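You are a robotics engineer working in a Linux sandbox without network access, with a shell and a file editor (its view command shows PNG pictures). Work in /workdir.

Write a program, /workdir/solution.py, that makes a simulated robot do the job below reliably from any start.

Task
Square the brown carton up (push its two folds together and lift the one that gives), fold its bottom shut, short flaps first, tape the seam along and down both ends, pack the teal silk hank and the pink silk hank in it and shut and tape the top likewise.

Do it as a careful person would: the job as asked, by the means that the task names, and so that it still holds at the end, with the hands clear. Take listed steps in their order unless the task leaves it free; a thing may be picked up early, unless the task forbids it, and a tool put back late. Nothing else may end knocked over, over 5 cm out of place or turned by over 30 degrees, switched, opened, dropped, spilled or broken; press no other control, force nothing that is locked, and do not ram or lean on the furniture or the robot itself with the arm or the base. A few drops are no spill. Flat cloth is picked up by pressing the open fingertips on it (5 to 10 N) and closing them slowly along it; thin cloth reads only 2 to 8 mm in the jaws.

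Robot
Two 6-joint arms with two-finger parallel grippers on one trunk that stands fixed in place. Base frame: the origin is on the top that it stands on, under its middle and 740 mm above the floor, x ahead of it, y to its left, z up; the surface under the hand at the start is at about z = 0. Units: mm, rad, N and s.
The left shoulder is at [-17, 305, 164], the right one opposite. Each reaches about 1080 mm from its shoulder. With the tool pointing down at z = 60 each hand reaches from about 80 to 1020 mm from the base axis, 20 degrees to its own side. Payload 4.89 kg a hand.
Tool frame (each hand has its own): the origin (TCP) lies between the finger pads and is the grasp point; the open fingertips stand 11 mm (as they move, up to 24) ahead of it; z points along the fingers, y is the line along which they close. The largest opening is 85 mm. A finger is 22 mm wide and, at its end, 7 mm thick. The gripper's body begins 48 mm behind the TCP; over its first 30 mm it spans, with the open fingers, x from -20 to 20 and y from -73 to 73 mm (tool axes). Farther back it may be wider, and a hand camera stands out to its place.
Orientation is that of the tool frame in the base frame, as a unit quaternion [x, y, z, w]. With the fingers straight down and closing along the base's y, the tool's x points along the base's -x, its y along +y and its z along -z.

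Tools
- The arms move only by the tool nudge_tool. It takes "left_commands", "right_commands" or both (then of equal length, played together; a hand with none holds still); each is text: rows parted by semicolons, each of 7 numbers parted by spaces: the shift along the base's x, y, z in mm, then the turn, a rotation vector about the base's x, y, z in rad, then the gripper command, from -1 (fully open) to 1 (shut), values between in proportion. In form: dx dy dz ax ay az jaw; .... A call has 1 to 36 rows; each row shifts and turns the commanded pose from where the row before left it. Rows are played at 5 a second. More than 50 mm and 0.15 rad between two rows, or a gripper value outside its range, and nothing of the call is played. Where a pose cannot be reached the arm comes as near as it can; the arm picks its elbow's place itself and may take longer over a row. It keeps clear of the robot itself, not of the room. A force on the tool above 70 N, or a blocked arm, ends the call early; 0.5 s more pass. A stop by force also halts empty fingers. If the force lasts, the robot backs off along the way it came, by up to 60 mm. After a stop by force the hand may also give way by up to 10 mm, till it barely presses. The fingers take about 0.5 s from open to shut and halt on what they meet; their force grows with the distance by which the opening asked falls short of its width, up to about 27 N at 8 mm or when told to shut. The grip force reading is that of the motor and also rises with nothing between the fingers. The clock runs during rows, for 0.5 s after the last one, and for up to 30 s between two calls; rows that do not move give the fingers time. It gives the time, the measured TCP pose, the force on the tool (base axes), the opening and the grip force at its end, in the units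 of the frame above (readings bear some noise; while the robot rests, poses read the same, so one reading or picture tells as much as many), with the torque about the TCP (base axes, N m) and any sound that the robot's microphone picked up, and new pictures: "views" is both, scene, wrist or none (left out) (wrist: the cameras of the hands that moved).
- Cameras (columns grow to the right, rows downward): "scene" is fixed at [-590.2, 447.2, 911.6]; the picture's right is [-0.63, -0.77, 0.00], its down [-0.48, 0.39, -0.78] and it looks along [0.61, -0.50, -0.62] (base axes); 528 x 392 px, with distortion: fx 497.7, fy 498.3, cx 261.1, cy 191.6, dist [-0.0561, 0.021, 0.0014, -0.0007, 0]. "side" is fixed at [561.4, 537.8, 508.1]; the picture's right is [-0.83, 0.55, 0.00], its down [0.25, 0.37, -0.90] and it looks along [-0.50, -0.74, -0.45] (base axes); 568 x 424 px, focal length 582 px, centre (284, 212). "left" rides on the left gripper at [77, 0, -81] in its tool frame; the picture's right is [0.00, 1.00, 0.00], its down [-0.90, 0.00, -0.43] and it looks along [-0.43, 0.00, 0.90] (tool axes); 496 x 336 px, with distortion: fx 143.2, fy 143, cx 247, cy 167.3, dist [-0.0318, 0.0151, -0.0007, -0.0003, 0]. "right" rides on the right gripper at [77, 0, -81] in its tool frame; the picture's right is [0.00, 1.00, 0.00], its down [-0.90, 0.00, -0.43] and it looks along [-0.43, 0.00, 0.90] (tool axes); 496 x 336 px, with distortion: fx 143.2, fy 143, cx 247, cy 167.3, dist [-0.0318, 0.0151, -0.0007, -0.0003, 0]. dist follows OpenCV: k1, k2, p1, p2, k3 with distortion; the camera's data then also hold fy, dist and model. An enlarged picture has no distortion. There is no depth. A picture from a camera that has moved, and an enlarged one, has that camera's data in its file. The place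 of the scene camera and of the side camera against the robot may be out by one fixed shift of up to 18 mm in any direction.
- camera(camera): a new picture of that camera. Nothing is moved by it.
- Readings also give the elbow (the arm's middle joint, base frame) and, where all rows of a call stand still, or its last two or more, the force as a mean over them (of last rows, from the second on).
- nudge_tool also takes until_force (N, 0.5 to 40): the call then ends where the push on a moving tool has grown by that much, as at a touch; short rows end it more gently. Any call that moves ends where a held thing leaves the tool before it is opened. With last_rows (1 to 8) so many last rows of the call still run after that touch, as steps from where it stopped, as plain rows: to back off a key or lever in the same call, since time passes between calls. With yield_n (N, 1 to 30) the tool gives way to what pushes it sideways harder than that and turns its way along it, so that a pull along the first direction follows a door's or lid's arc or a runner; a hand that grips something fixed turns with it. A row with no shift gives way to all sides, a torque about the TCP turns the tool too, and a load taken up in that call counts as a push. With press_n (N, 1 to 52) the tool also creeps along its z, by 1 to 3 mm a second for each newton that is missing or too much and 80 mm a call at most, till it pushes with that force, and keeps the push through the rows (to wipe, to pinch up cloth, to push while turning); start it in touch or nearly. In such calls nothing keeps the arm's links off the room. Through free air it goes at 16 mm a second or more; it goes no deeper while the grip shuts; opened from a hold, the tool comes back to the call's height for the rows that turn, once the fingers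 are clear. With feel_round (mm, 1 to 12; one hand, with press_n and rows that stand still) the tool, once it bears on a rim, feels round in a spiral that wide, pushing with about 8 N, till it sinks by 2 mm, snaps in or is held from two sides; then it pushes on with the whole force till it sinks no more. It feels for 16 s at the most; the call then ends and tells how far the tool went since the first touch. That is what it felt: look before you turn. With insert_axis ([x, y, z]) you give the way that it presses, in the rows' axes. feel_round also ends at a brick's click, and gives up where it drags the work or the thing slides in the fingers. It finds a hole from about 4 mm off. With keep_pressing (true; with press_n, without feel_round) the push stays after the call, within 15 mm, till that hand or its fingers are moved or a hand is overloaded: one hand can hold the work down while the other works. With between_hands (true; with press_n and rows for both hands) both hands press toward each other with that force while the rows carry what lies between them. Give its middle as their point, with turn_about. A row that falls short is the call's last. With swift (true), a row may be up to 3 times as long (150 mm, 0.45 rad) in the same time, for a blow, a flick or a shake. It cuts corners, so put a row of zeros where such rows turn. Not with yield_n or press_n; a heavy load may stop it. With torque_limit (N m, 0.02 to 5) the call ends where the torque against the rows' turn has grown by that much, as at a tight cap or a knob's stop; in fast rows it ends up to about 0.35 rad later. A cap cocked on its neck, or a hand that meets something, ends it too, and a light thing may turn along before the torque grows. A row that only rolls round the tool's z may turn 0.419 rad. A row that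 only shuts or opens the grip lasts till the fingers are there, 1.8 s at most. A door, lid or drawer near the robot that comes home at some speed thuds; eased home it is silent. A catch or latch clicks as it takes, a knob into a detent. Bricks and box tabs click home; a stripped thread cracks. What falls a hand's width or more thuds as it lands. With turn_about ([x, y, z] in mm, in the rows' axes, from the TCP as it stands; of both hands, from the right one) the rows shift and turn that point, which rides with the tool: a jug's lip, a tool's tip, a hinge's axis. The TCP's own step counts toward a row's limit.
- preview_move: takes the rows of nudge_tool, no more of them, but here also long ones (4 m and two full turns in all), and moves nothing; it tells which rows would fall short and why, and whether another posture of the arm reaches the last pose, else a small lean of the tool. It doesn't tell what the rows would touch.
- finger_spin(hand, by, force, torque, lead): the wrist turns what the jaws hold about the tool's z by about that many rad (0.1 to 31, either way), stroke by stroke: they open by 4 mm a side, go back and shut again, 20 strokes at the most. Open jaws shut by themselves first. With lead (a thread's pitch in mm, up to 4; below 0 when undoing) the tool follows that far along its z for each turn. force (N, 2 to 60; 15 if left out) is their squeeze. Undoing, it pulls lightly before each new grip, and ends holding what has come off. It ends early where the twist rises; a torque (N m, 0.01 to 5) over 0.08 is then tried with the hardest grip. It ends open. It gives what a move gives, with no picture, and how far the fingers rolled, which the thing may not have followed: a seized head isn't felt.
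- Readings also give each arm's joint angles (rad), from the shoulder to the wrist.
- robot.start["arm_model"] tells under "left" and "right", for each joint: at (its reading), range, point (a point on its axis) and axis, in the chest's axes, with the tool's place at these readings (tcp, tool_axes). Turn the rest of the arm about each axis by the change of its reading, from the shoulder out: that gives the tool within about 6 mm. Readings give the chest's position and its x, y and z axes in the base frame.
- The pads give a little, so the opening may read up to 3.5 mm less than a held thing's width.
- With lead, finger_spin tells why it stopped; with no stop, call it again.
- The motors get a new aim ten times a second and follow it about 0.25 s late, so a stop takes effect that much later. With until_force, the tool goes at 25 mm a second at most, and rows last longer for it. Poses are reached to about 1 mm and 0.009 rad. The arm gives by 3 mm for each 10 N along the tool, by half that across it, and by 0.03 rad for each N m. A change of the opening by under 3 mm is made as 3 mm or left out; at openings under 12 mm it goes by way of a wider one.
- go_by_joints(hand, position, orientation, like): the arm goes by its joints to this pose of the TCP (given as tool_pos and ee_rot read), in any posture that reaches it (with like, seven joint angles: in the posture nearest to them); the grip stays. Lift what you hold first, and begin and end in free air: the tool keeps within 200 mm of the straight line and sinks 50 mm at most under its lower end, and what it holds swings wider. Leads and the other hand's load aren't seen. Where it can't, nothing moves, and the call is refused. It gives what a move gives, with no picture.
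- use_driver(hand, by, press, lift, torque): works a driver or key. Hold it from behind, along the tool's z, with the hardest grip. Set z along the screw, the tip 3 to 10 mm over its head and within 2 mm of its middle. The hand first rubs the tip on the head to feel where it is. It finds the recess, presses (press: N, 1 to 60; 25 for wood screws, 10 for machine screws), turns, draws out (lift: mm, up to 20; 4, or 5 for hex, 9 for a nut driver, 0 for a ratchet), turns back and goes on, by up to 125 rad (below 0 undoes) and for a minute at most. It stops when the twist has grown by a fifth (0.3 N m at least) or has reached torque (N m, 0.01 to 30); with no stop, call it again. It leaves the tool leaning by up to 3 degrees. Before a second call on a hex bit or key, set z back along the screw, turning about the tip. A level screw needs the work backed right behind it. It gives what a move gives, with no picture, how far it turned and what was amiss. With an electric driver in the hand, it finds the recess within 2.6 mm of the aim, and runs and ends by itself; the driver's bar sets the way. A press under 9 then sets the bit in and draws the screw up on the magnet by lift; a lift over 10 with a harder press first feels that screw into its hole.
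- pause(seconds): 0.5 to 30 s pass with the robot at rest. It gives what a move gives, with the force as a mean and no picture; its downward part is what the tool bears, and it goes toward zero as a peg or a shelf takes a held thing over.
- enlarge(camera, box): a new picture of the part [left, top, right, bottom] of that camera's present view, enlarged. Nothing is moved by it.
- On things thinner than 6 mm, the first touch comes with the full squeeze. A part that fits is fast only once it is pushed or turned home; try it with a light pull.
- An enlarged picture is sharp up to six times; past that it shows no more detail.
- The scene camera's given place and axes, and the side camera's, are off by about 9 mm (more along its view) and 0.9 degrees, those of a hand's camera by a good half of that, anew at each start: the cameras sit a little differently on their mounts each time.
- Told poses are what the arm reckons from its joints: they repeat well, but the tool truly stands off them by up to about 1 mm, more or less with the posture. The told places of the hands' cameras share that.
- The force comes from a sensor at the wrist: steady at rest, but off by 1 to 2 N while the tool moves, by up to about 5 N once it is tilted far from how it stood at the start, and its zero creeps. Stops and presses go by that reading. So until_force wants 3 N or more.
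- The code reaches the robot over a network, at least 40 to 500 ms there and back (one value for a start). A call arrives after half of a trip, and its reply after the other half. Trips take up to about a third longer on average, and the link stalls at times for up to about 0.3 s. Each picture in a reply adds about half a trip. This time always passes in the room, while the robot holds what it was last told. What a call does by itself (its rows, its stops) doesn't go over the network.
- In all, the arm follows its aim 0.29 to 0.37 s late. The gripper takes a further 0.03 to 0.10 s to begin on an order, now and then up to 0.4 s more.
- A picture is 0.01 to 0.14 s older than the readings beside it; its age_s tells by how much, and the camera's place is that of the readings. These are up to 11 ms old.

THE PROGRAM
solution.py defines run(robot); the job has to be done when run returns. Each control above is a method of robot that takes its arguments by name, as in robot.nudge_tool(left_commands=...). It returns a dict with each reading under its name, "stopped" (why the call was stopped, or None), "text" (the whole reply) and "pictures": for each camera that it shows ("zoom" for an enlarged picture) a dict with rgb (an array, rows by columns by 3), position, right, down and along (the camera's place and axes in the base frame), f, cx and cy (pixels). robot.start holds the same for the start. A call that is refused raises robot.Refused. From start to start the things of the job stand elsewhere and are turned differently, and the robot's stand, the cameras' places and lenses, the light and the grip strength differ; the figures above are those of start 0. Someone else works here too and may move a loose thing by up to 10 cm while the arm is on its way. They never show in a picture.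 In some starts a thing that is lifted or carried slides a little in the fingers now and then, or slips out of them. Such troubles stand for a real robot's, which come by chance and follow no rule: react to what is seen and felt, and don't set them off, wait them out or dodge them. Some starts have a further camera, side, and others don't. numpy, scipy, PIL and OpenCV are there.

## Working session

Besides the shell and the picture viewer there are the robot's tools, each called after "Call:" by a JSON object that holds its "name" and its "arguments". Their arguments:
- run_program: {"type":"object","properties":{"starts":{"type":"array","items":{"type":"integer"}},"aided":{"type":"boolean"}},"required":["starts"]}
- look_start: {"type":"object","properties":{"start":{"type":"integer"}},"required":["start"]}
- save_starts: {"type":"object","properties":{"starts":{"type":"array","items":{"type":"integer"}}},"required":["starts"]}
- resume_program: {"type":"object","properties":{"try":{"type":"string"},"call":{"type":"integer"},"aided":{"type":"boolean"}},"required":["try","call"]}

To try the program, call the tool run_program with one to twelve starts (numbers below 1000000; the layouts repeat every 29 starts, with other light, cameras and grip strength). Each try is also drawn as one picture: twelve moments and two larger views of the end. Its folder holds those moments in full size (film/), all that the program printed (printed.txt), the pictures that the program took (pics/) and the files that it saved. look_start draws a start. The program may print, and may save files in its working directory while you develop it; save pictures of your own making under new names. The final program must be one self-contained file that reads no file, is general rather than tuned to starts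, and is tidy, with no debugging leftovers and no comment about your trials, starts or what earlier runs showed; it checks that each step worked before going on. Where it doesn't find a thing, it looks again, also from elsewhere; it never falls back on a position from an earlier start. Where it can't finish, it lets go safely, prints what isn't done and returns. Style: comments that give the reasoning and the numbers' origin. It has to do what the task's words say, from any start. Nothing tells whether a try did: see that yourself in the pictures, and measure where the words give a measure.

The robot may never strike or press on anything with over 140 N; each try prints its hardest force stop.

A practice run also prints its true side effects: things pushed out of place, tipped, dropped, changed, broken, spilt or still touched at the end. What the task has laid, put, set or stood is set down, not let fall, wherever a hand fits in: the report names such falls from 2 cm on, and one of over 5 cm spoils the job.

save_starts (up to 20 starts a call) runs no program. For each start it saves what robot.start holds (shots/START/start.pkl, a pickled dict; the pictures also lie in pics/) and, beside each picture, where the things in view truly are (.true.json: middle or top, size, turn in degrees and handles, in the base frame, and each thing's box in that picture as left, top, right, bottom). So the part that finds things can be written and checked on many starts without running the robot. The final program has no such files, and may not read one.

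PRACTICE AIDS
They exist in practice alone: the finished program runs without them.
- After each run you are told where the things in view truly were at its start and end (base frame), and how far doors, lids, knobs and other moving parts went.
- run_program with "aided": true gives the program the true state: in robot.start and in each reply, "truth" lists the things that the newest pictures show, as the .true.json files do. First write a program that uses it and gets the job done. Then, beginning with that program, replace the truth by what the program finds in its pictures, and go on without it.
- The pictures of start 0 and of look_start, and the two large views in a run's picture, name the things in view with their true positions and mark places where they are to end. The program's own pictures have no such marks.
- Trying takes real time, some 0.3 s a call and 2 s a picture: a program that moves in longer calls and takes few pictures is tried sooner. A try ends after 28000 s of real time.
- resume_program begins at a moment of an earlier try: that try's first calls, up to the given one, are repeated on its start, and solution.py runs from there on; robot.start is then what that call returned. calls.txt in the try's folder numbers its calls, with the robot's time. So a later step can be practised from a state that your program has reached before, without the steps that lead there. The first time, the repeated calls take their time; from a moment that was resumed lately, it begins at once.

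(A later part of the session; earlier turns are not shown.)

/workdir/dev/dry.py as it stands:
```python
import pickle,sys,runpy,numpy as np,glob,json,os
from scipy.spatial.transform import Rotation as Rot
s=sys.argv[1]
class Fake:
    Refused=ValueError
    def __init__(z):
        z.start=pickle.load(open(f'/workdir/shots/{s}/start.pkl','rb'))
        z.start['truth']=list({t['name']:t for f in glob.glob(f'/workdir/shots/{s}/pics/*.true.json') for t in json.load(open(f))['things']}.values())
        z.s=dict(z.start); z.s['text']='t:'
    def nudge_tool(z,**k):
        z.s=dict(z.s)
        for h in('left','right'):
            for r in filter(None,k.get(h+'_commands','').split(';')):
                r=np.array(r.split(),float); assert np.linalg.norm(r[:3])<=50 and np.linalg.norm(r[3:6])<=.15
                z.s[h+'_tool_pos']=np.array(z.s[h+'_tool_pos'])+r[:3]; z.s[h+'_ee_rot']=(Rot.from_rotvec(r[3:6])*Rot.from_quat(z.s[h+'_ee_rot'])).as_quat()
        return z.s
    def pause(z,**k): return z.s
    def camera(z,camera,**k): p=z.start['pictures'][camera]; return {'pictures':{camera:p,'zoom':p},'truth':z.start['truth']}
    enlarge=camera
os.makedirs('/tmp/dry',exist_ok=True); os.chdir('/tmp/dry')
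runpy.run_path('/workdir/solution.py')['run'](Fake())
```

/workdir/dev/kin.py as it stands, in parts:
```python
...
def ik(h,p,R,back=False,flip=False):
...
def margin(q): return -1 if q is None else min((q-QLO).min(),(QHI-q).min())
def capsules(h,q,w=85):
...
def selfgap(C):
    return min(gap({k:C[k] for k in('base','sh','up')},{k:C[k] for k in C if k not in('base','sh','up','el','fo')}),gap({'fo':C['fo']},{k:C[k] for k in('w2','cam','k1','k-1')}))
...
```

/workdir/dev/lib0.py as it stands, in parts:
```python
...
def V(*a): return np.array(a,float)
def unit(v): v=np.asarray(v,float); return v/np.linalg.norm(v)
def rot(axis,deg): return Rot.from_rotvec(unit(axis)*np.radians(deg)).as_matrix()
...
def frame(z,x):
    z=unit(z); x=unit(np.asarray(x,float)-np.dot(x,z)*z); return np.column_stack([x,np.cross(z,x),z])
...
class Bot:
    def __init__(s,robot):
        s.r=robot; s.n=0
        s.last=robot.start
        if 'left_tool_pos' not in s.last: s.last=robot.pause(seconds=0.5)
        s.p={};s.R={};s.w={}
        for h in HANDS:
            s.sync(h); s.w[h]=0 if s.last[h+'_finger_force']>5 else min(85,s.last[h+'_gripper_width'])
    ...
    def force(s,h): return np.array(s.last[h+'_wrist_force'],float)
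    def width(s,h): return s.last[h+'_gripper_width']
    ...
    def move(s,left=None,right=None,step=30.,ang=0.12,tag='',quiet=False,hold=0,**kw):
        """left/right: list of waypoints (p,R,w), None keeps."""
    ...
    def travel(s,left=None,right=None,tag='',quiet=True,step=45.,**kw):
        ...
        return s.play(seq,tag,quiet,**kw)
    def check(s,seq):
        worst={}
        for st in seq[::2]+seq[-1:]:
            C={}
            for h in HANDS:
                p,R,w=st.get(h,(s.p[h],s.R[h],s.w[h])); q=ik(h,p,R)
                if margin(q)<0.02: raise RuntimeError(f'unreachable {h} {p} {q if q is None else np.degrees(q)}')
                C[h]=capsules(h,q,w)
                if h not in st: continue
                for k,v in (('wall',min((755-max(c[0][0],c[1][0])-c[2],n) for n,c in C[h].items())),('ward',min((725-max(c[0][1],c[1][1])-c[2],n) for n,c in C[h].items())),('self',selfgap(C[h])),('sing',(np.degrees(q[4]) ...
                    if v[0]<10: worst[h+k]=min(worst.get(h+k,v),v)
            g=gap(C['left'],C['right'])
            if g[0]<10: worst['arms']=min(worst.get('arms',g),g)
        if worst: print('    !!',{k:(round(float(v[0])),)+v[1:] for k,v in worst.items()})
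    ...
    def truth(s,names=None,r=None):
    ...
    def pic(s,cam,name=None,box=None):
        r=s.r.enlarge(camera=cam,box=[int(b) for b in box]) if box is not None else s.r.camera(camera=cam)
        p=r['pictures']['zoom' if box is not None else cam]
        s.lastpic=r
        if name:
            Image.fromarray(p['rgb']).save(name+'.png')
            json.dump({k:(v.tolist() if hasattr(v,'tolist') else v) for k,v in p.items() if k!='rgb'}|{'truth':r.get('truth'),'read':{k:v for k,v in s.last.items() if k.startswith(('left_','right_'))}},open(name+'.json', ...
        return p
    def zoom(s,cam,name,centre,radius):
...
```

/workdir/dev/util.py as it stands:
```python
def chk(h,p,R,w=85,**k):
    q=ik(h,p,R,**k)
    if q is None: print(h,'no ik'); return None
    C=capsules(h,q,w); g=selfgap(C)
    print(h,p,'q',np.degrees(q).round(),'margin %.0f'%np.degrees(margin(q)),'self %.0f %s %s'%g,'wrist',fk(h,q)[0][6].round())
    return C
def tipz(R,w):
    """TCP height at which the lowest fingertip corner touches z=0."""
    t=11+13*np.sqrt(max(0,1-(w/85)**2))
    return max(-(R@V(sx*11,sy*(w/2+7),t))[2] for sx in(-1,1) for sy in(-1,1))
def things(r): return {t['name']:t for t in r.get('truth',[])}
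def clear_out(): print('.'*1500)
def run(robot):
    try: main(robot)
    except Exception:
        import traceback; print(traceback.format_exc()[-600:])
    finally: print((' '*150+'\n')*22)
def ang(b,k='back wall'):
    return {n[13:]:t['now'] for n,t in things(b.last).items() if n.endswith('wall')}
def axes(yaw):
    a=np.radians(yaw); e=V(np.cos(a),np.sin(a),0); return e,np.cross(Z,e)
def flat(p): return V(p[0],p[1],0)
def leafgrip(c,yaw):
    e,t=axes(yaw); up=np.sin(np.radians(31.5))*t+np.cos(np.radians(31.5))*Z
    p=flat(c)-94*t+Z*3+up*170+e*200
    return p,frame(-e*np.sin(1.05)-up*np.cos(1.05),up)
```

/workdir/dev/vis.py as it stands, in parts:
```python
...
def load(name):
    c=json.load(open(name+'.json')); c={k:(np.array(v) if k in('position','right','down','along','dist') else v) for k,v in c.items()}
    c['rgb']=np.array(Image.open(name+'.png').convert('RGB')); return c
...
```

View /tmp/m2.png

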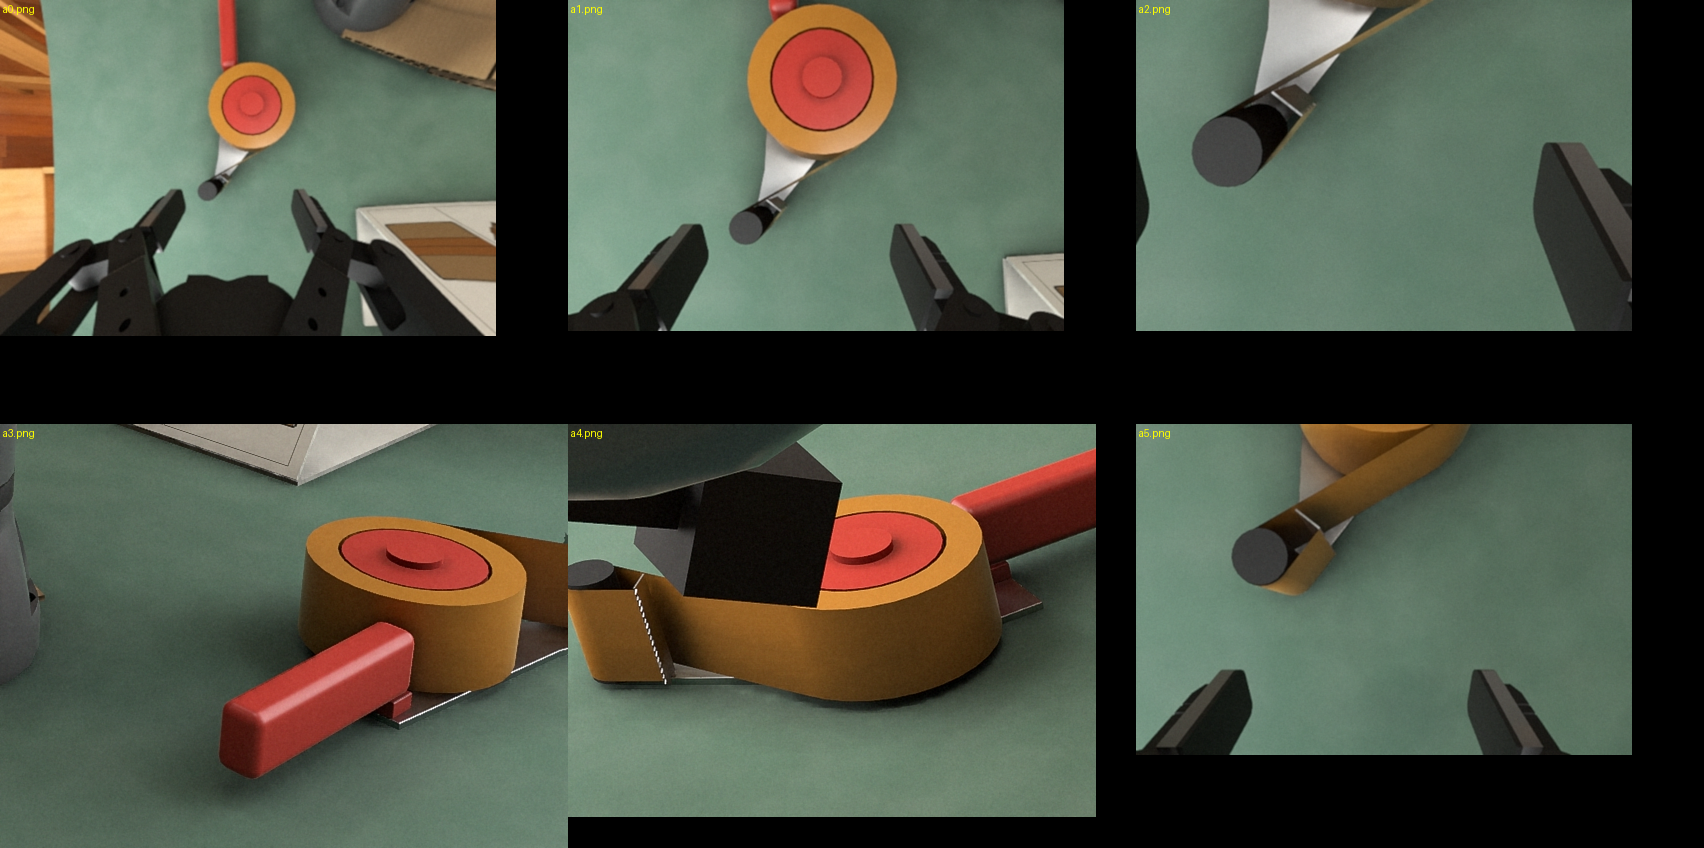

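```bash
cd /workdir/dev; cat > e.py <<'E'
def main(robot):
    b=Bot(robot)
    g=things(robot.start)['red tape gun']
    u,v=axes(g['yaw']); c=flat(g['centre'])+31*u+12*v
    rad=unit(flat(c-BASE)); R=frame(-Z-rad*np.tan(np.radians(22)),rad)
    p=c+Z*(tipz(R,70)+54)
    chk('right',p,R,70)
    b.travel(right=(p+Z*60,R,70)); b.move(right=(p+Z*8,))
    b.move(right=(p-Z*10,),until_force=5,step=2)
    b.move(right=(b.p['right']-Z*4,),hold=2)
    b.move(right=(b.p['right']+V(220,-40,0),),step=15); b.pic('right','a1'); b.truth(['gun'],b.lastpic)
    b.move(right=(b.p['right']+Z*80,)); b.pic('right'); g=b.truth(['gun'],b.lastpic)['red tape gun']
    u,v=axes(g['yaw']); p=np.array(g['centre'])-55*u-16.7*v
    R=frame(-Z,u)
    b.travel(right=(p+Z*100,R,50)); b.move(right=(p,),step=15); b.move(right=(p,R,0),hold=3)
    b.pic('right','a2');b.truth(['gun'],b.lastpic)
    b.move(right=(p+Z*150,),step=15,hold=3); print(b.last['right_wrist_torque'],b.last['right_finger_force'])
    b.pic('right','a3');b.truth(['gun'],b.lastpic)
E
./mk lib0.py kin.py util.py e.py
```

```text
(no output)
```

Call:
{"name": "resume_program", "arguments": {"try": "020_start8", "call": 16, "aided": true}}

```text
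start 8: the program ran to its end; ended at 50 s after 4 calls; force stops 0; side effects: post gun is still touched; picture: runs/021_start8/film.png
truly, at the start (base frame, mm): teal silk hank middle [187.0, 208.0, 27.0], turned 5.0 degrees; brown carton inside top [168.0, -72.0, 79.0], turned -95.0 degrees; pink silk hank middle [195.0, 123.0, 27.0], turned 5.0 degrees; carton leaflet middle [504.0, -201.0, 133.0], turned -94.0 degrees; blue towel middle [290.0, 366.0, 26.0], its own corners [[234.0, 280.0, 9.0], [267.0, 335.0, 1.0], [325.0, 450.0, 1.0], [230.0, 330.0, 14.0]], 16% lying open; brown carton left top flap middle [290.0, -47.0, 8.0], turned to 0.0 degrees (shut 90.0, open 0.0); brown carton front top flap middle [291.0, -82.0, 2.0], turned to 0.0 degrees (shut 90.0, open 0.0); brown carton back top flap middle [278.0, -232.0, 11.0], turned to 0.0 degrees (shut 90.0, open 0.0)
truly, at the end (base frame, mm): brown carton middle [429.0, -145.0, 2.0], turned -90.0 degrees; teal silk hank middle [187.0, 208.0, 27.0], turned 5.0 degrees; brown carton inside top [389.0, -145.0, 79.0], turned -90.0 degrees; pink silk hank middle [195.0, 123.0, 27.0], turned 5.0 degrees; red tape gun middle [126.0, -575.0, 29.0], turned -4.0 degrees; brown carton left wall middle [429.0, -110.0, 8.0], turned to 2.0 degrees (shut 90.0, open 0.0); brown carton back wall middle [429.0, -295.0, 11.0], turned to 178.0 degrees (shut 90.0, open 0.0); brown carton front top flap middle [513.0, -145.0, 2.0], turned to 0.1 degrees (shut 90.0, open 0.0); brown carton front bottom flap middle [345.0, -145.0, 2.0], turned to 0.0 degrees (shut 90.0, open 0.0); brown carton left top flap middle [509.0, -110.0, 8.0], turned to 0.0 degrees (shut 90.0, open 0.0); brown carton left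 bottom flap middle [349.0, -110.0, 8.0], turned to 0.0 degrees (shut 90.0, open 0.0); brown carton back top flap middle [513.0, -295.0, 11.0], turned to 0.0 degrees (shut 90.0, open 0.0); brown carton back bottom flap middle [345.0, -295.0, 11.0], turned to 0.0 degrees (shut 90.0, open 0.0); brown carton right wall middle [429.0, -330.0, 4.0], turned to 2.0 degrees (shut 90.0, open 0.0); brown carton right top flap middle [509.0, -330.0, 4.0], turned to -0.0 degrees (shut 90.0, open 0.0); brown carton right bottom flap middle [349.0, -330.0, 4.0], turned to -0.0 degrees (shut 90.0, open 0.0)
truly, parts that move: brown carton left top flap turns from 90 (shut) to 0 (open) degrees: 0 at the start, 0 to 0 on the way, 0 at the end; brown carton front top flap turns from 90 (shut) to 0 (open) degrees: 0 at the start, 0 to 0.1 on the way, 0.1 at the end; brown carton back top flap turns from 90 (shut) to 0 (open) degrees: 0 at the start, 0 to 0 on the way, 0 at the end; brown carton left wall turns from 90 (shut) to 0 (open) degrees: 2 at the start, 2 to 2 on the way, 2 at the end; brown carton back wall turns from 90 (shut) to 0 (open) degrees: 178 at the start, 178 to 178 on the way, 178 at the end; brown carton front bottom flap turns from 90 (shut) to 0 (open) degrees: 0 at the start, 0 to 0 on the way, 0 at the end; brown carton left bottom flap turns from 90 (shut) to 0 (open) degrees: 0 at the start, 0 to 0 on the way, 0 at the end; brown carton back bottom flap turns from 90 (shut) to 0 (open) degrees: 0 at the start, 0 to 0 on the way, 0 at the end
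```

```bash
cd /workdir/dev; ./show
```

```text
runs/021_start8
right [ 157.8 -565.2   75.2] q [-86. -28. 150. 103. 101. 152.] margin 14 self 69 sh k-1 wrist [ 208. -640.  300.]
[46.9]  | r [ 158.2 -564.7   82.7] e[ 0.4  0.5 -0.5] a0.2 F[-0.1  0.9  1. ] w71.0
[48.9]  | r [ 158.3 -566.1   73.4] e[ 0.5 -0.9  8.2] a0.2 F[0.2 0.1 3.6] w70.1 TOUCH
[50.2]  | r [ 158.4 -565.8   72.9] e[0.1 0.3 3.5] a0.1 F[-0.6  1.9 12.8] w71.0
^^^^^^^^^^^^
  File "solution.py", line 53, in move
    return s.play(seq+[seq[-1]]*hold,tag,quiet,**kw)
           ~~~~~~^^^^^^^^^^^^^^^^^^^^^^^^^^^^^^^^^^^
  File "solution.py", line 87, in play
    W=list(seq[0]); s.check(seq)
                    ~~~~~~~^^^^^
  File "solution.py", line 78, in check
    if margin(q)<0.02: raise RuntimeError(f'unreachable {h} {p} {q if q is None else np.degrees(q)}')
                       ^^^^^^^^^^^^^^^^^^^^^^^^^^^^^^^^^^^^^^^^^^^^^^^^^^^^^^^^^^^^^^^^^^^^^^^^^^^^^^
RuntimeError: unreachable right [ 290.3 -590.1   69.4] [-62.2  -5.8 136.5 109.   92.3 174.2]
20 50.2 s nudge_tool
04:31:46
```

View /tmp/m.png

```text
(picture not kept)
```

```bash
cd /workdir/dev; sed -i 's/rad=unit(flat(c-BASE));/rad=axes(-20)[0];/' e.py; ./mk lib0.py kin.py util.py e.py
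```

```text
(no output)
```

Call:
{"name": "resume_program", "arguments": {"try": "020_start8", "call": 16, "aided": true}}

```text
start 8: the program ran to its end; ended at 64 s after 15 calls; force stops 0; side effects: post gun is still touched; picture: runs/022_start8/film.png
truly, at the start (base frame, mm): teal silk hank middle [187.0, 208.0, 27.0], turned 5.0 degrees; brown carton inside top [168.0, -72.0, 79.0], turned -95.0 degrees; pink silk hank middle [195.0, 123.0, 27.0], turned 5.0 degrees; carton leaflet middle [504.0, -201.0, 133.0], turned -94.0 degrees; blue towel middle [290.0, 366.0, 26.0], its own corners [[234.0, 280.0, 9.0], [267.0, 335.0, 1.0], [325.0, 450.0, 1.0], [230.0, 330.0, 14.0]], 16% lying open; brown carton left top flap middle [290.0, -47.0, 8.0], turned to 0.0 degrees (shut 90.0, open 0.0); brown carton front top flap middle [291.0, -82.0, 2.0], turned to 0.0 degrees (shut 90.0, open 0.0); brown carton back top flap middle [278.0, -232.0, 11.0], turned to 0.0 degrees (shut 90.0, open 0.0)
truly, at the end (base frame, mm): brown carton middle [429.0, -145.0, 2.0], turned -90.0 degrees; teal silk hank middle [187.0, 208.0, 27.0], turned 5.0 degrees; brown carton inside top [389.0, -145.0, 79.0], turned -90.0 degrees; pink silk hank middle [195.0, 123.0, 27.0], turned 5.0 degrees; red tape gun middle [347.0, -615.0, 178.0], turned -4.0 degrees; brown carton left wall middle [429.0, -110.0, 8.0], turned to 2.0 degrees (shut 90.0, open 0.0); brown carton back wall middle [429.0, -295.0, 11.0], turned to 178.0 degrees (shut 90.0, open 0.0); brown carton front top flap middle [513.0, -145.0, 2.0], turned to 0.1 degrees (shut 90.0, open 0.0); brown carton front bottom flap middle [345.0, -145.0, 2.0], turned to 0.0 degrees (shut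 90.0, open 0.0); brown carton left top flap middle [509.0, -110.0, 8.0], turned to 0.0 degrees (shut 90.0, open 0.0); brown carton left bottom flap middle [349.0, -110.0, 8.0], turned to 0.0 degrees (shut 90.0, open 0.0); brown carton back top flap middle [513.0, -295.0, 11.0], turned to 0.0 degrees (shut 90.0, open 0.0); brown carton back bottom flap middle [345.0, -295.0, 11.0], turned to 0.0 degrees (shut 90.0, open 0.0); brown carton right wall middle [429.0, -330.0, 4.0], turned to 2.0 degrees (shut 90.0, open 0.0); brown carton right top flap middle [509.0, -330.0, 4.0], turned to -0.0 degrees (shut 90.0, open 0.0); brown carton right bottom flap middle [349.0, -330.0, 4.0], turned to -0.0 degrees (shut 90.0, open 0.0)
truly, parts that move: brown carton left top flap turns from 90 (shut) to 0 (open) degrees: 0 at the start, 0 to 0 on the way, 0 at the end; brown carton front top flap turns from 90 (shut) to 0 (open) degrees: 0 at the start, 0 to 0.1 on the way, 0.1 at the end; brown carton back top flap turns from 90 (shut) to 0 (open) degrees: 0 at the start, 0 to 0 on the way, 0 at the end; brown carton left wall turns from 90 (shut) to 0 (open) degrees: 2 at the start, 2 to 2 on the way, 2 at the end; brown carton back wall turns from 90 (shut) to 0 (open) degrees: 178 at the start, 178 to 178 on the way, 178 at the end; brown carton front bottom flap turns from 90 (shut) to 0 (open) degrees: 0 at the start, 0 to 0 on the way, 0 at the end; brown carton left bottom flap turns from 90 (shut) to 0 (open) degrees: 0 at the start, 0 to 0 on the way, 0 at the end; brown carton back bottom flap turns from 90 (shut) to 0 (open) degrees: 0 at the start, 0 to 0 on the way, 0 at the end
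```

```bash
cd /workdir/dev; ./show
```

```text
runs/022_start8
right [ 157.8 -565.2   75.2] q [-76. -30. 152. 110. 108. 126.] margin 12 self 63 sh k-1 wrist [ 243. -596.  300.]
[45.5]  | r [ 157.8 -565.9   82.7] e[ 0.  -0.7 -0.5] a0.4 F[0.4 0.6 0.9] w71.0
[47.6]  | r [ 157.9 -566.1   73.2] e[ 0.1 -0.9  8. ] a0.4 F[ 0.6 -0.1  2.8] w70.1 TOUCH
[48.9]  | r [ 157.9 -565.9   72.8] e[0.  0.2 3.6] a0.2 F[-1.9  1.2 12.5] w71.0
[52.6]  | r [ 377.8 -606.6   72.4] e[-0.1 -0.5  3.2] a0.2 F[-4.6  0.8 13.2] w71.7
    T  red tape gun: [346.0, -616.0, 29.0] yaw-4.0 tilt0;
[53.9]  | r [ 378.4 -605.7  130.4] e[  0.5   0.4 -18.8] a0.2 F[ 0.1  0.4 -0.1] w70.1 STOP stopped in row 3 (right hand): the held thing left the tool; the commanded pose is now the measured one
[55.0]  | r [ 377.5 -606.2  149.4] e[-0.4 -0.1  0.2] a0.2 F[0.  0.9 0.3] w70.1
    T  red tape gun: [346.0, -616.0, 29.0] yaw-4.0 tilt0;
[58.8]  | r [ 289.7 -628.6   28.6] e[-0.3  0.2 -0.4] a0.0 F[ 0.2 -0.2  0.2] w50.6
[60.6]  | r [ 289.7 -628.5   28.7] e[-0.3  0.3 -0.3] a0.1 F[ 0.9 -0.8  1.2] w22.1
    T  red tape gun: [346.0, -615.0, 29.0] yaw-4.0 tilt0;
[64.2]  | r [ 290.2 -629.   178.6] e[ 0.2 -0.2 -0.4] a0.4 F[ 0.4  0.  -4.5] w21.8
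[-0.09, 0.39, 0.0] 26.1
    T  red tape gun: [347.0, -615.0, 178.0] yaw-4.0 tilt1;
31 64.3 s camera
04:32:37
```

View /tmp/m.png

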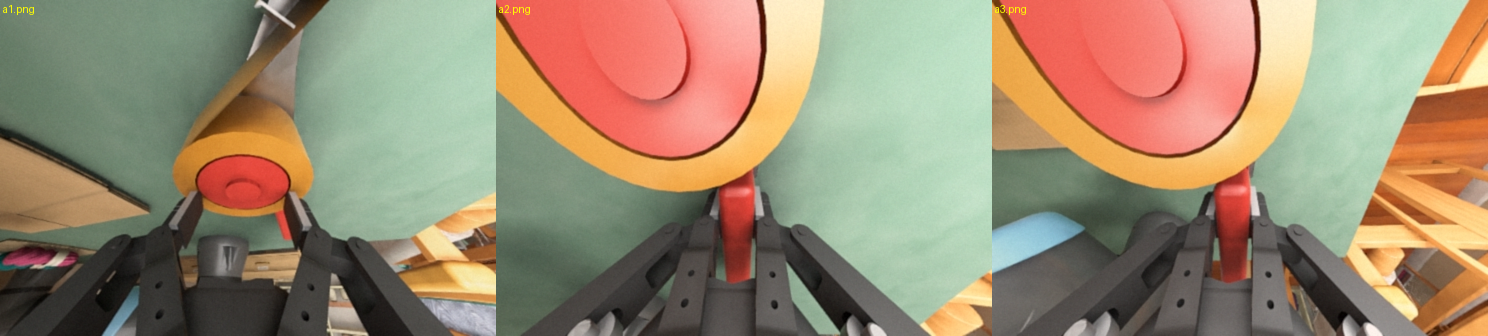

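```bash
cd /workdir/dev; cat >> util.py <<'E'
CAMP=V(77,0,-81); CAMR=np.column_stack([V(0,1,0),unit(V(-.9,0,-.43)),unit(V(-.43,0,.9))])
def look(eye,target,up=Z):
    a=unit(np.asarray(target,float)-eye); r=unit(np.cross(a,up)); R=np.column_stack([r,np.cross(a,r),a])@CAMR.T
    return eye-R@CAMP,R
GP=V(-196,33.3,0); GR=frame(-Z,X)
def gunpose(roller,d,th):
    r=np.radians(th); u=-Z*np.cos(r)+d*np.sin(r); v=-Z*np.sin(r)-d*np.cos(r); G=np.column_stack([u,v,np.cross(u,v)])
    return roller+G@GP,G@GR,0
E
cat > e.py <<'E'
def main(robot):
    b=Bot(robot); d=axes(120)[0]; s=V(470,-340,13+12.5); th=-20
    b.travel(left=look(V(270,-20,130),V(420,-260,0))+(85,),right=[(b.p['right']+Z*150,),gunpose(s+Z*100,d,th)])
    b.move(right=gunpose(s+Z*12,d,th),hold=3); F0=b.force('right')
    def rep(tag,pic=True):
        print(tag,'F(d,w,z)',V(*[(b.force('right')-F0)@a for a in (d,np.cross(Z,d),Z)]),b.width('right'))
        if pic:
            b.n+=1; b.zoom('left','a%d'%b.n,s+d*70+Z*20,90); print([t for t in b.lastpic['truth'] if 'tape' in t['name']])
    rep('hover')
    b.move(right=gunpose(s-Z*10,d,th),step=2,until_force=4); rep('touch',0)
    s[2]=b.p['right'][2]-gunpose(0*s,d,th)[0][2]; print(s)
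    b.move(right=gunpose(s-Z*4,d,th),hold=3); rep('press')
    for k in (10,20,40,80,120):
        b.move(right=gunpose(s-Z*4+d*k,d,th),step=8,hold=2); rep(k,k>30)
    for t in (0,20,40,50,55,60,65,70):
        b.move(right=gunpose(s-Z*3+d*120,d,t),step=8,hold=2); rep(t,t in(40,55,70))
    b.move(right=gunpose(s+Z*30+d*130,d,t),step=8,hold=2); rep('lift')
E
./mk lib0.py kin.py util.py e.py
```

```text
(no output)
```

Call:
{"name": "resume_program", "arguments": {"try": "022_start8", "call": 31, "aided": true}}

```text
start 8: the program ran to its end; ended at 64 s after 0 calls; force stops 0; side effects: post gun is still touched; picture: runs/023_start8/film.png
truly, at the start (base frame, mm): teal silk hank middle [187.0, 208.0, 27.0], turned 5.0 degrees; brown carton inside top [168.0, -72.0, 79.0], turned -95.0 degrees; pink silk hank middle [195.0, 123.0, 27.0], turned 5.0 degrees; carton leaflet middle [504.0, -201.0, 133.0], turned -94.0 degrees; blue towel middle [290.0, 366.0, 26.0], its own corners [[234.0, 280.0, 9.0], [267.0, 335.0, 1.0], [325.0, 450.0, 1.0], [230.0, 330.0, 14.0]], 16% lying open; brown carton left top flap middle [290.0, -47.0, 8.0], turned to 0.0 degrees (shut 90.0, open 0.0); brown carton front top flap middle [291.0, -82.0, 2.0], turned to 0.0 degrees (shut 90.0, open 0.0); brown carton back top flap middle [278.0, -232.0, 11.0], turned to 0.0 degrees (shut 90.0, open 0.0)
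truly, at the end (base frame, mm): brown carton middle [429.0, -145.0, 2.0], turned -90.0 degrees; teal silk hank middle [187.0, 208.0, 27.0], turned 5.0 degrees; brown carton inside top [389.0, -145.0, 79.0], turned -90.0 degrees; pink silk hank middle [195.0, 123.0, 27.0], turned 5.0 degrees; red tape gun middle [347.0, -615.0, 178.0], turned -4.0 degrees; brown carton left wall middle [429.0, -110.0, 8.0], turned to 2.0 degrees (shut 90.0, open 0.0); brown carton back wall middle [429.0, -295.0, 11.0], turned to 178.0 degrees (shut 90.0, open 0.0); brown carton front top flap middle [513.0, -145.0, 2.0], turned to 0.1 degrees (shut 90.0, open 0.0); brown carton front bottom flap middle [345.0, -145.0, 2.0], turned to 0.0 degrees (shut 90.0, open 0.0); brown carton left top flap middle [509.0, -110.0, 8.0], turned to 0.0 degrees (shut 90.0, open 0.0); brown carton left bottom flap middle [349.0, -110.0, 8.0], turned to 0.0 degrees (shut 90.0, open 0.0); brown carton back top flap middle [513.0, -295.0, 11.0], turned to 0.0 degrees (shut 90.0, open 0.0); brown carton back bottom flap middle [345.0, -295.0, 11.0], turned to 0.0 degrees (shut 90.0, open 0.0); brown carton right wall middle [429.0, -330.0, 4.0], turned to 2.0 degrees (shut 90.0, open 0.0); brown carton right top flap middle [509.0, -330.0, 4.0], turned to -0.0 degrees (shut 90.0, open 0.0); brown carton right bottom flap middle [349.0, -330.0, 4.0], turned to -0.0 degrees (shut 90.0, open 0.0)
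truly, parts that move: brown carton left top flap turns from 90 (shut) to 0 (open) degrees: 0 at the start, 0 to 0 on the way, 0 at the end; brown carton front top flap turns from 90 (shut) to 0 (open) degrees: 0 at the start, 0 to 0.1 on the way, 0.1 at the end; brown carton back top flap turns from 90 (shut) to 0 (open) degrees: 0 at the start, 0 to 0 on the way, 0 at the end; brown carton left wall turns from 90 (shut) to 0 (open) degrees: 2 at the start, 2 to 2 on the way, 2 at the end; brown carton back wall turns from 90 (shut) to 0 (open) degrees: 178 at the start, 178 to 178 on the way, 178 at the end; brown carton front bottom flap turns from 90 (shut) to 0 (open) degrees: 0 at the start, 0 to 0 on the way, 0 at the end; brown carton left bottom flap turns from 90 (shut) to 0 (open) degrees: 0 at the start, 0 to 0 on the way, 0 at the end; brown carton back bottom flap turns from 90 (shut) to 0 (open) degrees: 0 at the start, 0 to 0 on the way, 0 at the end
```

```bash
cd /workdir/dev; ./show
```

```text
runs/023_start8
^^^^^^^^^^^^^^^^^^^^^^^^^^^^^^^^^^^^^^
  File "solution.py", line 71, in travel
    return s.play(seq,tag,quiet,**kw)
           ~~~~~~^^^^^^^^^^^^^^^^^^^^
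  File "solution.py", line 87, in play
    W=list(seq[0]); s.check(seq)
                    ~~~~~~~^^^^^
  File "solution.py", line 78, in check
    if margin(q)<0.02: raise RuntimeError(f'unreachable {h} {p} {q if q is None else np.degrees(q)}')
                       ^^^^^^^^^^^^^^^^^^^^^^^^^^^^^^^^^^^^^^^^^^^^^^^^^^^^^^^^^^^^^^^^^^^^^^^^^^^^^^
RuntimeError: unreachable left [308.8 -84.2 107.2] [  43.8   65.2  124.   -67.4   76.3 -169.2]
31 64.3 s camera
04:33:34
```

View /tmp/m.png

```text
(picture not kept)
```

```bash
cd /workdir/dev; python3 - <<'E'
s=open('util.py').read()
s=s.replace("""    try: main(robot)
""","""    import pickle
    if type(robot).__name__!='Fake': pickle.dump(dict(robot.start),open('state.pkl','wb'))
    try: main(robot)
""")
s+='''
def view(h,eye,target):
    best=None; a=unit(np.asarray(target,float)-eye); up0=Z if abs(a[2])<.99 else X
    for roll in range(-180,180,30):
      for pitch in (0,15,30,45):
        p,R=look(eye,target,rot(a,roll)@up0); R=rot(R[:,1],-pitch)@R; p=eye-R@CAMP; q=ik(h,p,R)
        if margin(q)<0.15 or q[4]<0.35: continue
        C=capsules(h,q)
        if selfgap(C)[0]<15 or min(min(c[0][2],c[1][2])-c[2] for n,c in C.items() if n!='base')<25 or max(max(c[0][0],c[1][0])+c[2] for c in C.values())>740: continue
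        sc=abs(roll)+pitch
        if best is None or sc<best[0]: best=sc,p,R
    return best[1],best[2],85
'''
open('util.py','w').write(s)
s=open('lib0.py').read()
s=s.replace("""        s.p={};s.R={}""","""        import pickle; pickle.dump(dict(s.last),open('last0.pkl','wb'))
        s.p={};s.R={}""")
open('lib0.py','w').write(s)
s=open('dry.py').read()
s=s.replace("""        z.s=dict(z.start); z.s['text']='t:'""","""        z.pics=z.start['pictures']; z.tr=z.start['truth']; z.s=dict(z.start)
        if len(sys.argv)>2:
            d=glob.glob(f'/workdir/runs/{sys.argv[2]}*')[0]; z.start=pickle.load(open(d+'/state.pkl','rb')); z.s=pickle.load(open(d+'/last0.pkl','rb')); z.tr=z.s.get('truth',[])
        z.s['text']='t:'; z.s['stopped']=None""").replace("p=z.start['pictures'][camera]","p=z.pics[camera]").replace("'truth':z.start['truth']}","'truth':z.tr}")
open('dry.py','w').write(s)
E
sed -i "s/left=look(V(270,-20,130),V(420,-260,0))+(85,)/left=view('left',V(260,-130,140),V(420,-260,0))/" e.py; ./mk lib0.py kin.py util.py e.py; python3 dry.py 8 | grep -v '^ *$' | cut -c1-150 | grep -E '!!|Error'
```

```text
    !! {'rightwall': (9, 'f-1'), 'rightsing': (10,)}
    if margin(q)<0.02: raise RuntimeError(f'unreachable {h} {p} {q if q is None else np.degrees(q)}')
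RuntimeError: unreachable right [ 452.1 -309.   233.1] [-50.3  37.4 162.5 -70.    9.7 -20. ]
```

Call:
{"name": "resume_program", "arguments": {"try": "022_start8", "call": 31, "aided": true}}

```text
start 8: the program ran to its end; ended at 74 s after 2 calls; force stops 0; side effects: post gun is still touched; picture: runs/024_start8/film.png
truly, at the start (base frame, mm): teal silk hank middle [187.0, 208.0, 27.0], turned 5.0 degrees; brown carton inside top [168.0, -72.0, 79.0], turned -95.0 degrees; pink silk hank middle [195.0, 123.0, 27.0], turned 5.0 degrees; carton leaflet middle [504.0, -201.0, 133.0], turned -94.0 degrees; blue towel middle [290.0, 366.0, 26.0], its own corners [[234.0, 280.0, 9.0], [267.0, 335.0, 1.0], [325.0, 450.0, 1.0], [230.0, 330.0, 14.0]], 16% lying open; brown carton left top flap middle [290.0, -47.0, 8.0], turned to 0.0 degrees (shut 90.0, open 0.0); brown carton front top flap middle [291.0, -82.0, 2.0], turned to 0.0 degrees (shut 90.0, open 0.0); brown carton back top flap middle [278.0, -232.0, 11.0], turned to 0.0 degrees (shut 90.0, open 0.0)
truly, at the end (base frame, mm): teal silk hank middle [187.0, 208.0, 27.0], turned 5.0 degrees; brown carton inside top [370.0, -142.0, 79.0], turned -87.0 degrees; pink silk hank middle [195.0, 123.0, 27.0], turned 5.0 degrees; red tape gun middle [481.0, -361.0, 273.0], turned -63.0 degrees; brown carton front bottom flap middle [326.0, -144.0, 2.0], turned to 0.0 degrees (shut 90.0, open 0.0); brown carton left bottom flap middle [327.0, -109.0, 8.0], turned to 0.0 degrees (shut 90.0, open 0.0); brown carton left wall middle [407.0, -104.0, 8.0], turned to 2.0 degrees (shut 90.0, open 0.0); brown carton back bottom flap middle [334.0, -294.0, 11.0], turned to 0.0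 degrees (shut 90.0, open 0.0); brown carton back wall middle [418.0, -289.0, 11.0], turned to 178.0 degrees (shut 90.0, open 0.0); brown carton front top flap middle [493.0, -135.0, 2.0], turned to 0.1 degrees (shut 90.0, open 0.0); brown carton left top flap middle [487.0, -100.0, 8.0], turned to 0.0 degrees (shut 90.0, open 0.0); brown carton right bottom flap middle [340.0, -329.0, 4.0], turned to -0.0 degrees (shut 90.0, open 0.0); brown carton right wall middle [420.0, -324.0, 4.0], turned to 2.0 degrees (shut 90.0, open 0.0); brown carton back top flap middle [502.0, -284.0, 11.0], turned to 0.0 degrees (shut 90.0, open 0.0); brown carton right top flap middle [500.0, -320.0, 4.0], turned to -0.0 degrees (shut 90.0, open 0.0); order board middle [191.0, 165.0, 3.0], turned -85.0 degrees
truly, parts that move: brown carton left top flap turns from 90 (shut) to 0 (open) degrees: 0 at the start, 0 to 0 on the way, 0 at the end; brown carton front top flap turns from 90 (shut) to 0 (open) degrees: 0 at the start, 0 to 0.1 on the way, 0.1 at the end; brown carton back top flap turns from 90 (shut) to 0 (open) degrees: 0 at the start, 0 to 0 on the way, 0 at the end; brown carton left wall turns from 90 (shut) to 0 (open) degrees: 2 at the start, 2 to 2 on the way, 2 at the end; brown carton back wall turns from 90 (shut) to 0 (open) degrees: 178 at the start, 178 to 178 on the way, 178 at the end; brown carton front bottom flap turns from 90 (shut) to 0 (open) degrees: 0 at the start, 0 to 0 on the way, 0 at the end; brown carton left bottom flap turns from 90 (shut) to 0 (open) degrees: 0 at the start, 0 to 0 on the way, 0 at the end; brown carton back bottom flap turns from 90 (shut) to 0 (open) degrees: 0 at the start, 0 to 0 on the way, 0 at the end
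```

```bash
cd /workdir/dev; ./show
```

```text
runs/024_start8
    !! {'rightsing': (10,)}
    >> ["right hand out of reach, approached as far as the arm can: row 4 (row 4: the arm would meet the robot's body; short by 30.0 mm and 0.14 rad)"]
^^^^^^^^^^^^
  File "solution.py", line 54, in move
    return s.play(seq+[seq[-1]]*hold,tag,quiet,**kw)
           ~~~~~~^^^^^^^^^^^^^^^^^^^^^^^^^^^^^^^^^^^
  File "solution.py", line 88, in play
    W=list(seq[0]); s.check(seq)
                    ~~~~~~~^^^^^
  File "solution.py", line 79, in check
    if margin(q)<0.02: raise RuntimeError(f'unreachable {h} {p} {q if q is None else np.degrees(q)}')
                       ^^^^^^^^^^^^^^^^^^^^^^^^^^^^^^^^^^^^^^^^^^^^^^^^^^^^^^^^^^^^^^^^^^^^^^^^^^^^^^
RuntimeError: unreachable right [ 452.1 -309.   233.1] [-50.3  37.4 162.5 -70.    9.7 -20. ]
33 73.9 s nudge_tool
04:34:16
```

View /tmp/m.png

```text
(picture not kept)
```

```bash
cd /workdir/dev; python3 - <<'E'
s=open('lib0.py').read()
s=s.replace("""    def check(s,seq):
        worst={}""","""    def check(s,seq):
        worst={}
        for h in seq[0]:
            zs=[st[h][0][2] for st in seq]
            if min(zs)<min(s.p[h][2],zs[-1],120)-15: worst[h+'dip']=(min(zs),)""")
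open('lib0.py','w').write(s)
E
cat > dr <<'E'
#!/bin/bash
cd /workdir/dev; python3 dry.py "$@" | grep -v '^ *$' | cut -c1-190 | grep -E '!!|Error|^#' ; echo dry done
E
chmod +x dr
sed -i "s/d=axes(120)\[0\]; s=V(470,-340,13+12.5)/d=axes(90)[0]; s=V(510,-175,11+12.5)/; s/left=view('left',V(260,-130,140),V(420,-260,0))/left=[(b.p['left']+V(0,200,100),),view('left',V(400,50,150),V(510,-110,0))]/" e.py; sed -i 's/for k in (10,20,40,80,120)/for k in (10,20,40,70,100)/; s/d\*120/d*100/; s/d\*130/d*110/' e.py;  ./mk lib0.py kin.py util.py e.py; ./dr 8 024
```

```text
    if margin(q)<0.02: raise RuntimeError(f'unreachable {h} {p} {q if q is None else np.degrees(q)}')
RuntimeError: unreachable right [ 510.  -191.1  168.6] [ 22.1  45.9 138.  273.9 112.1  26.7]
dry done
```

```bash
cd /workdir/dev; sed -i 's/^GP=V(-196,33.3,0); GR=frame(-Z,X)/GP=V(-200,33.3,2); GR=frame(-Z+X*np.tan(np.radians(38)),X)/' util.py
cat > e_gun.py <<'E'
def getgun(b,g):
    u,v=axes(g['yaw']); c=flat(g['centre'])+31*u+12*v
    rad=axes(-20)[0]; R=frame(-Z-rad*np.tan(np.radians(22)),rad)
    p=c+Z*(tipz(R,70)+54)
    b.travel(right=(p+Z*60,R,70)); b.move(right=(p+Z*8,),quiet=1)
    b.move(right=(p-Z*10,),until_force=5,step=2,quiet=1)
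    b.move(right=(b.p['right']-Z*4,),hold=2,quiet=1)
    b.move(right=(V(520,-600,b.p['right'][2]),rot(Z,10)@R),step=15)
    b.move(right=(b.p['right']+Z*80,),quiet=1); b.pic('right'); g=b.truth(['gun'],b.lastpic)['red tape gun']
    if type(b.r).__name__=='Fake': g={'centre':V(490,-615,29),'yaw':6}
    u,v=axes(g['yaw']); G=np.column_stack([u,v,Z]); p=np.array(g['centre'])+G@(GP+V(141,-50,0)); R=G@GR
    b.travel(right=(p+Z*100,R,50)); b.move(right=(p,),step=15); b.move(right=(p,R,0),hold=3)
    b.pic('right','a0')
    b.move(right=(p+Z*250,),step=25,hold=3)
E
cat > e.py <<'E'
def main(robot):
    b=Bot(robot); getgun(b,{'centre': [126.0, -575.0, 29.0],'yaw': -4.0})
    d=axes(100)[0]; s=V(450,-300,11+12.5); th=-20
    b.travel(left=[(b.p['left']+V(0,200,100),),view('left',V(300,-120,150),V(440,-240,0))],right=[(b.p['right']+Z*50,),gunpose(s+Z*100,d,th)])
    b.move(right=gunpose(s+Z*12,d,th),hold=3); F0=b.force('right')
    def rep(tag,pic=True):
        print(tag,'F(d,w,z)',V(*[(b.force('right')-F0)@a for a in (d,np.cross(Z,d),Z)]),b.width('right'))
        if pic:
            b.n+=1; b.zoom('left','a%d'%b.n,s+d*60+Z*20,90); print([t for t in b.lastpic['truth'] if 'tape' in t['name']])
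    rep('hover')
    b.move(right=gunpose(s-Z*10,d,th),step=2,until_force=4); rep('touch',0)
    s[2]=b.p['right'][2]-gunpose(0*s,d,th)[0][2]; print(s)
    b.move(right=gunpose(s-Z*4,d,th),hold=3); rep('press')
    for k in (10,20,40,70,100):
        b.move(right=gunpose(s-Z*4+d*k,d,th),step=8,hold=2,quiet=1); rep(k,k>30)
    for t in (-10,0,10,20,30,40,50,55,60,65,70):
        b.move(right=gunpose(s-Z*3+d*100,d,t),step=8,hold=2,quiet=1); rep(t,t in(40,55,70))
    b.move(right=gunpose(s+Z*30+d*110,d,t),step=8,hold=2); rep('lift')
E
./mk lib0.py kin.py util.py e_gun.py e.py; ./dr 8 024
```

```text
    !! {'rightself': (4, 'base', 'w0')}
    if margin(q)<0.02: raise RuntimeError(f'unreachable {h} {p} {q if q is None else np.degrees(q)}')
RuntimeError: unreachable right [ 451.  -317.3  175.1] [-37.2 -24.8 163.1 169.7  40.4 -19.6]
dry done
```

```bash
cd /workdir/dev; sed -i "s/s=V(450,-300,11+12.5)/s=V(520,-170,11+12.5)/; s/view('left',V(300,-120,150),V(440,-240,0))/view('left',V(400,50,130),V(510,-110,0))/" e.py; ./mk lib0.py kin.py util.py e_gun.py e.py; ./dr 8 024
```

```text
    !! {'righttable': (-3, 'w1')}
    !! {'righttable': (-35, 'w1')}
    !! {'righttable': (-29, 'w1')}
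dry done
```

```bash
cd /workdir/dev; sed -i "s/40,50,55,60,65,70/40,46,52,58/; s/t in(40,55,70)/t in(40,52,58)/" e.py; ./mk lib0.py kin.py util.py e_gun.py e.py; ./dr 8 024
```

```text
dry done
```

Call:
{"name": "resume_program", "arguments": {"try": "020_start8", "call": 16, "aided": true}}

```text
start 8: the program ran to its end; ended at 112 s after 50 calls; force stops 0; side effects: post gun is still touched; picture: runs/025_start8/film.png
truly, at the start (base frame, mm): teal silk hank middle [187.0, 208.0, 27.0], turned 5.0 degrees; brown carton inside top [168.0, -72.0, 79.0], turned -95.0 degrees; pink silk hank middle [195.0, 123.0, 27.0], turned 5.0 degrees; carton leaflet middle [504.0, -201.0, 133.0], turned -94.0 degrees; blue towel middle [290.0, 366.0, 26.0], its own corners [[234.0, 280.0, 9.0], [267.0, 335.0, 1.0], [325.0, 450.0, 1.0], [230.0, 330.0, 14.0]], 16% lying open; brown carton left top flap middle [290.0, -47.0, 8.0], turned to 0.0 degrees (shut 90.0, open 0.0); brown carton front top flap middle [291.0, -82.0, 2.0], turned to 0.0 degrees (shut 90.0, open 0.0); brown carton back top flap middle [278.0, -232.0, 11.0], turned to 0.0 degrees (shut 90.0, open 0.0)
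truly, at the end (base frame, mm): brown carton middle [429.0, -145.0, 2.0], turned -90.0 degrees; brown carton inside top [389.0, -145.0, 79.0], turned -90.0 degrees; pink silk hank middle [195.0, 123.0, 27.0], turned 5.0 degrees; red tape gun middle [537.0, -220.0, 98.0], turned 99.0 degrees; brown carton left wall middle [429.0, -110.0, 8.0], turned to 2.0 degrees (shut 90.0, open 0.0); brown carton left bottom flap middle [349.0, -110.0, 8.0], turned to 0.0 degrees (shut 90.0, open 0.0); brown carton front bottom flap middle [345.0, -145.0, 2.0], turned to 0.0 degrees (shut 90.0, open 0.0); brown carton back top flap middle [513.0, -295.0, 11.0], turned to 0.5 degrees (shut 90.0, open 0.0); brown carton left top flap middle [509.0, -110.0, 8.0], turned to 0.3 degrees (shut 90.0, open 0.0); brown carton right top flap middle [509.0, -330.0, 4.0], turned to -0.1 degrees (shut 90.0, open 0.0); brown carton front top flap middle [513.0, -145.0, 2.0], turned to 0.0 degrees (shut 90.0, open 0.0); brown carton back wall middle [429.0, -295.0, 11.0], turned to 178.0 degrees (shut 90.0, open 0.0); brown carton right wall middle [429.0, -330.0, 4.0], turned to 2.0 degrees (shut 90.0, open 0.0); brown carton back bottom flap middle [345.0, -295.0, 11.0], turned to 0.0 degrees (shut 90.0, open 0.0); brown carton right bottom flap middle [349.0, -330.0, 4.0], turned to -0.0 degrees (shut 90.0, open 0.0); order board middle [191.0, 165.0, 3.0], turned -85.0 degrees
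truly, parts that move: brown carton left top flap turns from 90 (shut) to 0 (open) degrees: 0 at the start, 0 to 0.5 on the way, 0.3 at the end; brown carton front top flap turns from 90 (shut) to 0 (open) degrees: 0 at the start, 0 to 0.2 on the way, 0 at the end; brown carton back top flap turns from 90 (shut) to 0 (open) degrees: 0 at the start, 0 to 0.8 on the way, 0.5 at the end; brown carton left wall turns from 90 (shut) to 0 (open) degrees: 2 at the start, 2 to 2 on the way, 2 at the end; brown carton back wall turns from 90 (shut) to 0 (open) degrees: 178 at the start, 178 to 178 on the way, 178 at the end; brown carton front bottom flap turns from 90 (shut) to 0 (open) degrees: 0 at the start, 0 to 0 on the way, 0 at the end; brown carton left bottom flap turns from 90 (shut) to 0 (open) degrees: 0 at the start, 0 to 0 on the way, 0 at the end; brown carton back bottom flap turns from 90 (shut) to 0 (open) degrees: 0 at the start, 0 to 0 on the way, 0 at the end
```

```bash
cd /workdir/dev; ./show
```

```text
runs/025_start8
[47.6]  | r [ 157.7 -566.1   73.3] e[-0.1 -0.9  8.1] a0.5 F[ 0.4 -0.5  2.9] w70.1 TOUCH
[54.6]  | r [ 519.5 -600.6   72.8] e[-0.5 -0.6  3.5] a0.3 F[-4.8  0.7 12.6] w71.0
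[55.7]  | r [ 520.  -600.3  130. ] e[  0.   -0.3 -19.3] a0.3 F[0.3 0.3 0.1] w70.1 STOP stopped in row 3 (right hand): the held thing left the tool; the commanded pose is now the measured one
    T  red tape gun: [490.0, -616.0, 29.0] yaw6.0 tilt0;
[61.6]  | r [ 433.3 -638.8   31.1] e[ 0.2 -0.   0.1] a0.1 F[ 0.4  0.2 -0.5] w49.9
[63.3]  | r [ 433.3 -639.1   31.4] e[ 0.2 -0.3  0.4] a0.1 F[ 0.3  0.4 -0.6] w22.1
[66.8]  | r [ 432.5 -638.5  280.4] e[-0.6  0.3 -0.6] a0.2 F[ 0.4  0.2 -5. ] w22.1
[76.4]  | r [ 511.4 -133.9  234.6] e[-0.2 -0.1 -0.2] a0.3 F[ 1.2  0.  -5.4] w22.1
hover F(d,w,z) [0. 0. 0.] 22.1
[{'name': 'red tape gun', 'centre': [525.0, -168.0, 184.0], 'size': [307.0, 125.0, 58.0], 'yaw': -62.0, 'tilt': 96, 'foot_top_z': [16.0, 351.0], 'handles': [[506.0, -123.0, 265.0]]}]
[78.9]  | r [ 511.4 -133.7  225.5] e[-0.2  0.1 12.7] a0.3 F[ 1.3  0.3 -4. ] w22.1 TOUCH
touch F(d,w,z) [ 0.3 -0.2  1.4] 22.1
[ 520.  -170.    26.2]
[80.4]  | r [ 511.  -133.   224.9] e[-0.6  0.8  3.4] a0.6 F[0.7 1.6 4.1] w22.1
press F(d,w,z) [1.7 0.2 9.5] 22.1
[{'name': 'red tape gun', 'centre': [525.0, -168.0, 174.0], 'size': [307.0, 125.0, 58.0], 'yaw': -61.0, 'tilt': 96, 'foot_top_z': [6.0, 342.0], 'handles': [[505.0, -122.0, 255.0]]}]
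10 F(d,w,z) [-0.5  0.3  7.5] 22.1
20 F(d,w,z) [-1.  -0.1  8.2] 22.1
40 F(d,w,z) [-0.3 -0.   6.5] 22.1
[{'name': 'red tape gun', 'centre': [518.0, -130.0, 173.0], 'size': [307.0, 125.0, 58.0], 'yaw': -61.0, 'tilt': 96, 'foot_top_z': [5.0, 341.0], 'handles': [[498.0, -83.0, 254.0]]}]
70 F(d,w,z) [-0.3  0.4  4.9] 22.1
[{'name': 'red tape gun', 'centre': [513.0, -100.0, 172.0], 'size': [307.0, 125.0, 58.0], 'yaw': -62.0, 'tilt': 96, 'foot_top_z': [4.0, 340.0], 'handles': [[493.0, -54.0, 253.0]]}]
100 F(d,w,z) [-0.1  0.   5.3] 22.1
[{'name': 'red tape gun', 'centre': [507.0, -70.0, 171.0], 'size': [307.0, 125.0, 58.0], 'yaw': -61.0, 'tilt': 96, 'foot_top_z': [3.0, 339.0], 'handles': [[488.0, -24.0, 252.0]]}]
-10 F(d,w,z) [ 1.3 -0.4  3.1] 22.1
0 F(d,w,z) [1.5 0.3 2.6] 22.1
10 F(d,w,z) [1.6 0.7 3.9] 22.1
20 F(d,w,z) [1.7 0.  5.4] 22.1
30 F(d,w,z) [0.3 0.1 7.4] 22.1
40 F(d,w,z) [ 2.6 -0.4 14.2] 22.1
[{'name': 'red tape gun', 'centre': [528.0, -195.0, 101.0], 'size': [307.0, 125.0, 58.0], 'yaw': 90.0, 'tilt': 95, 'foot_top_z': [-58.0, 260.0], 'handles': [[526.0, -244.0, 183.0]]}]
46 F(d,w,z) [-2.4 -4.5 33.8] 22.7
52 F(d,w,z) [-5.9 -5.6 36.3] 25.0
[{'name': 'red tape gun', 'centre': [536.0, -220.0, 92.0], 'size': [307.0, 125.0, 58.0], 'yaw': 95.0, 'tilt': 90, 'foot_top_z': [-41.0, 226.0], 'handles': [[542.0, -291.0, 156.0]]}]
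58 F(d,w,z) [-5.6  1.2 27.6] 32.3
[{'name': 'red tape gun', 'centre': [536.0, -226.0, 83.0], 'size': [307.0, 125.0, 58.0], 'yaw': 96.0, 'tilt': 89, 'foot_top_z': [-11.0, 177.0], 'handles': [[546.0, -313.0, 120.0]]}]
[111.5]  | r [ 531.1 -244.8  132.8] e[-0.3  1.6 -1.1] a0.5 F[ 0.5  1.5 -5.3] w22.1
lift F(d,w,z) [1.6 0.4 0.1] 22.1
[{'name': 'red tape gun', 'centre': [537.0, -220.0, 98.0], 'size': [307.0, 125.0, 58.0], 'yaw': 99.0, 'tilt': 90, 'foot_top_z': [-37.0, 232.0], 'handles': [[548.0, -289.0, 162.0]]}]
66 111.8 s enlarge
04:36:47
```

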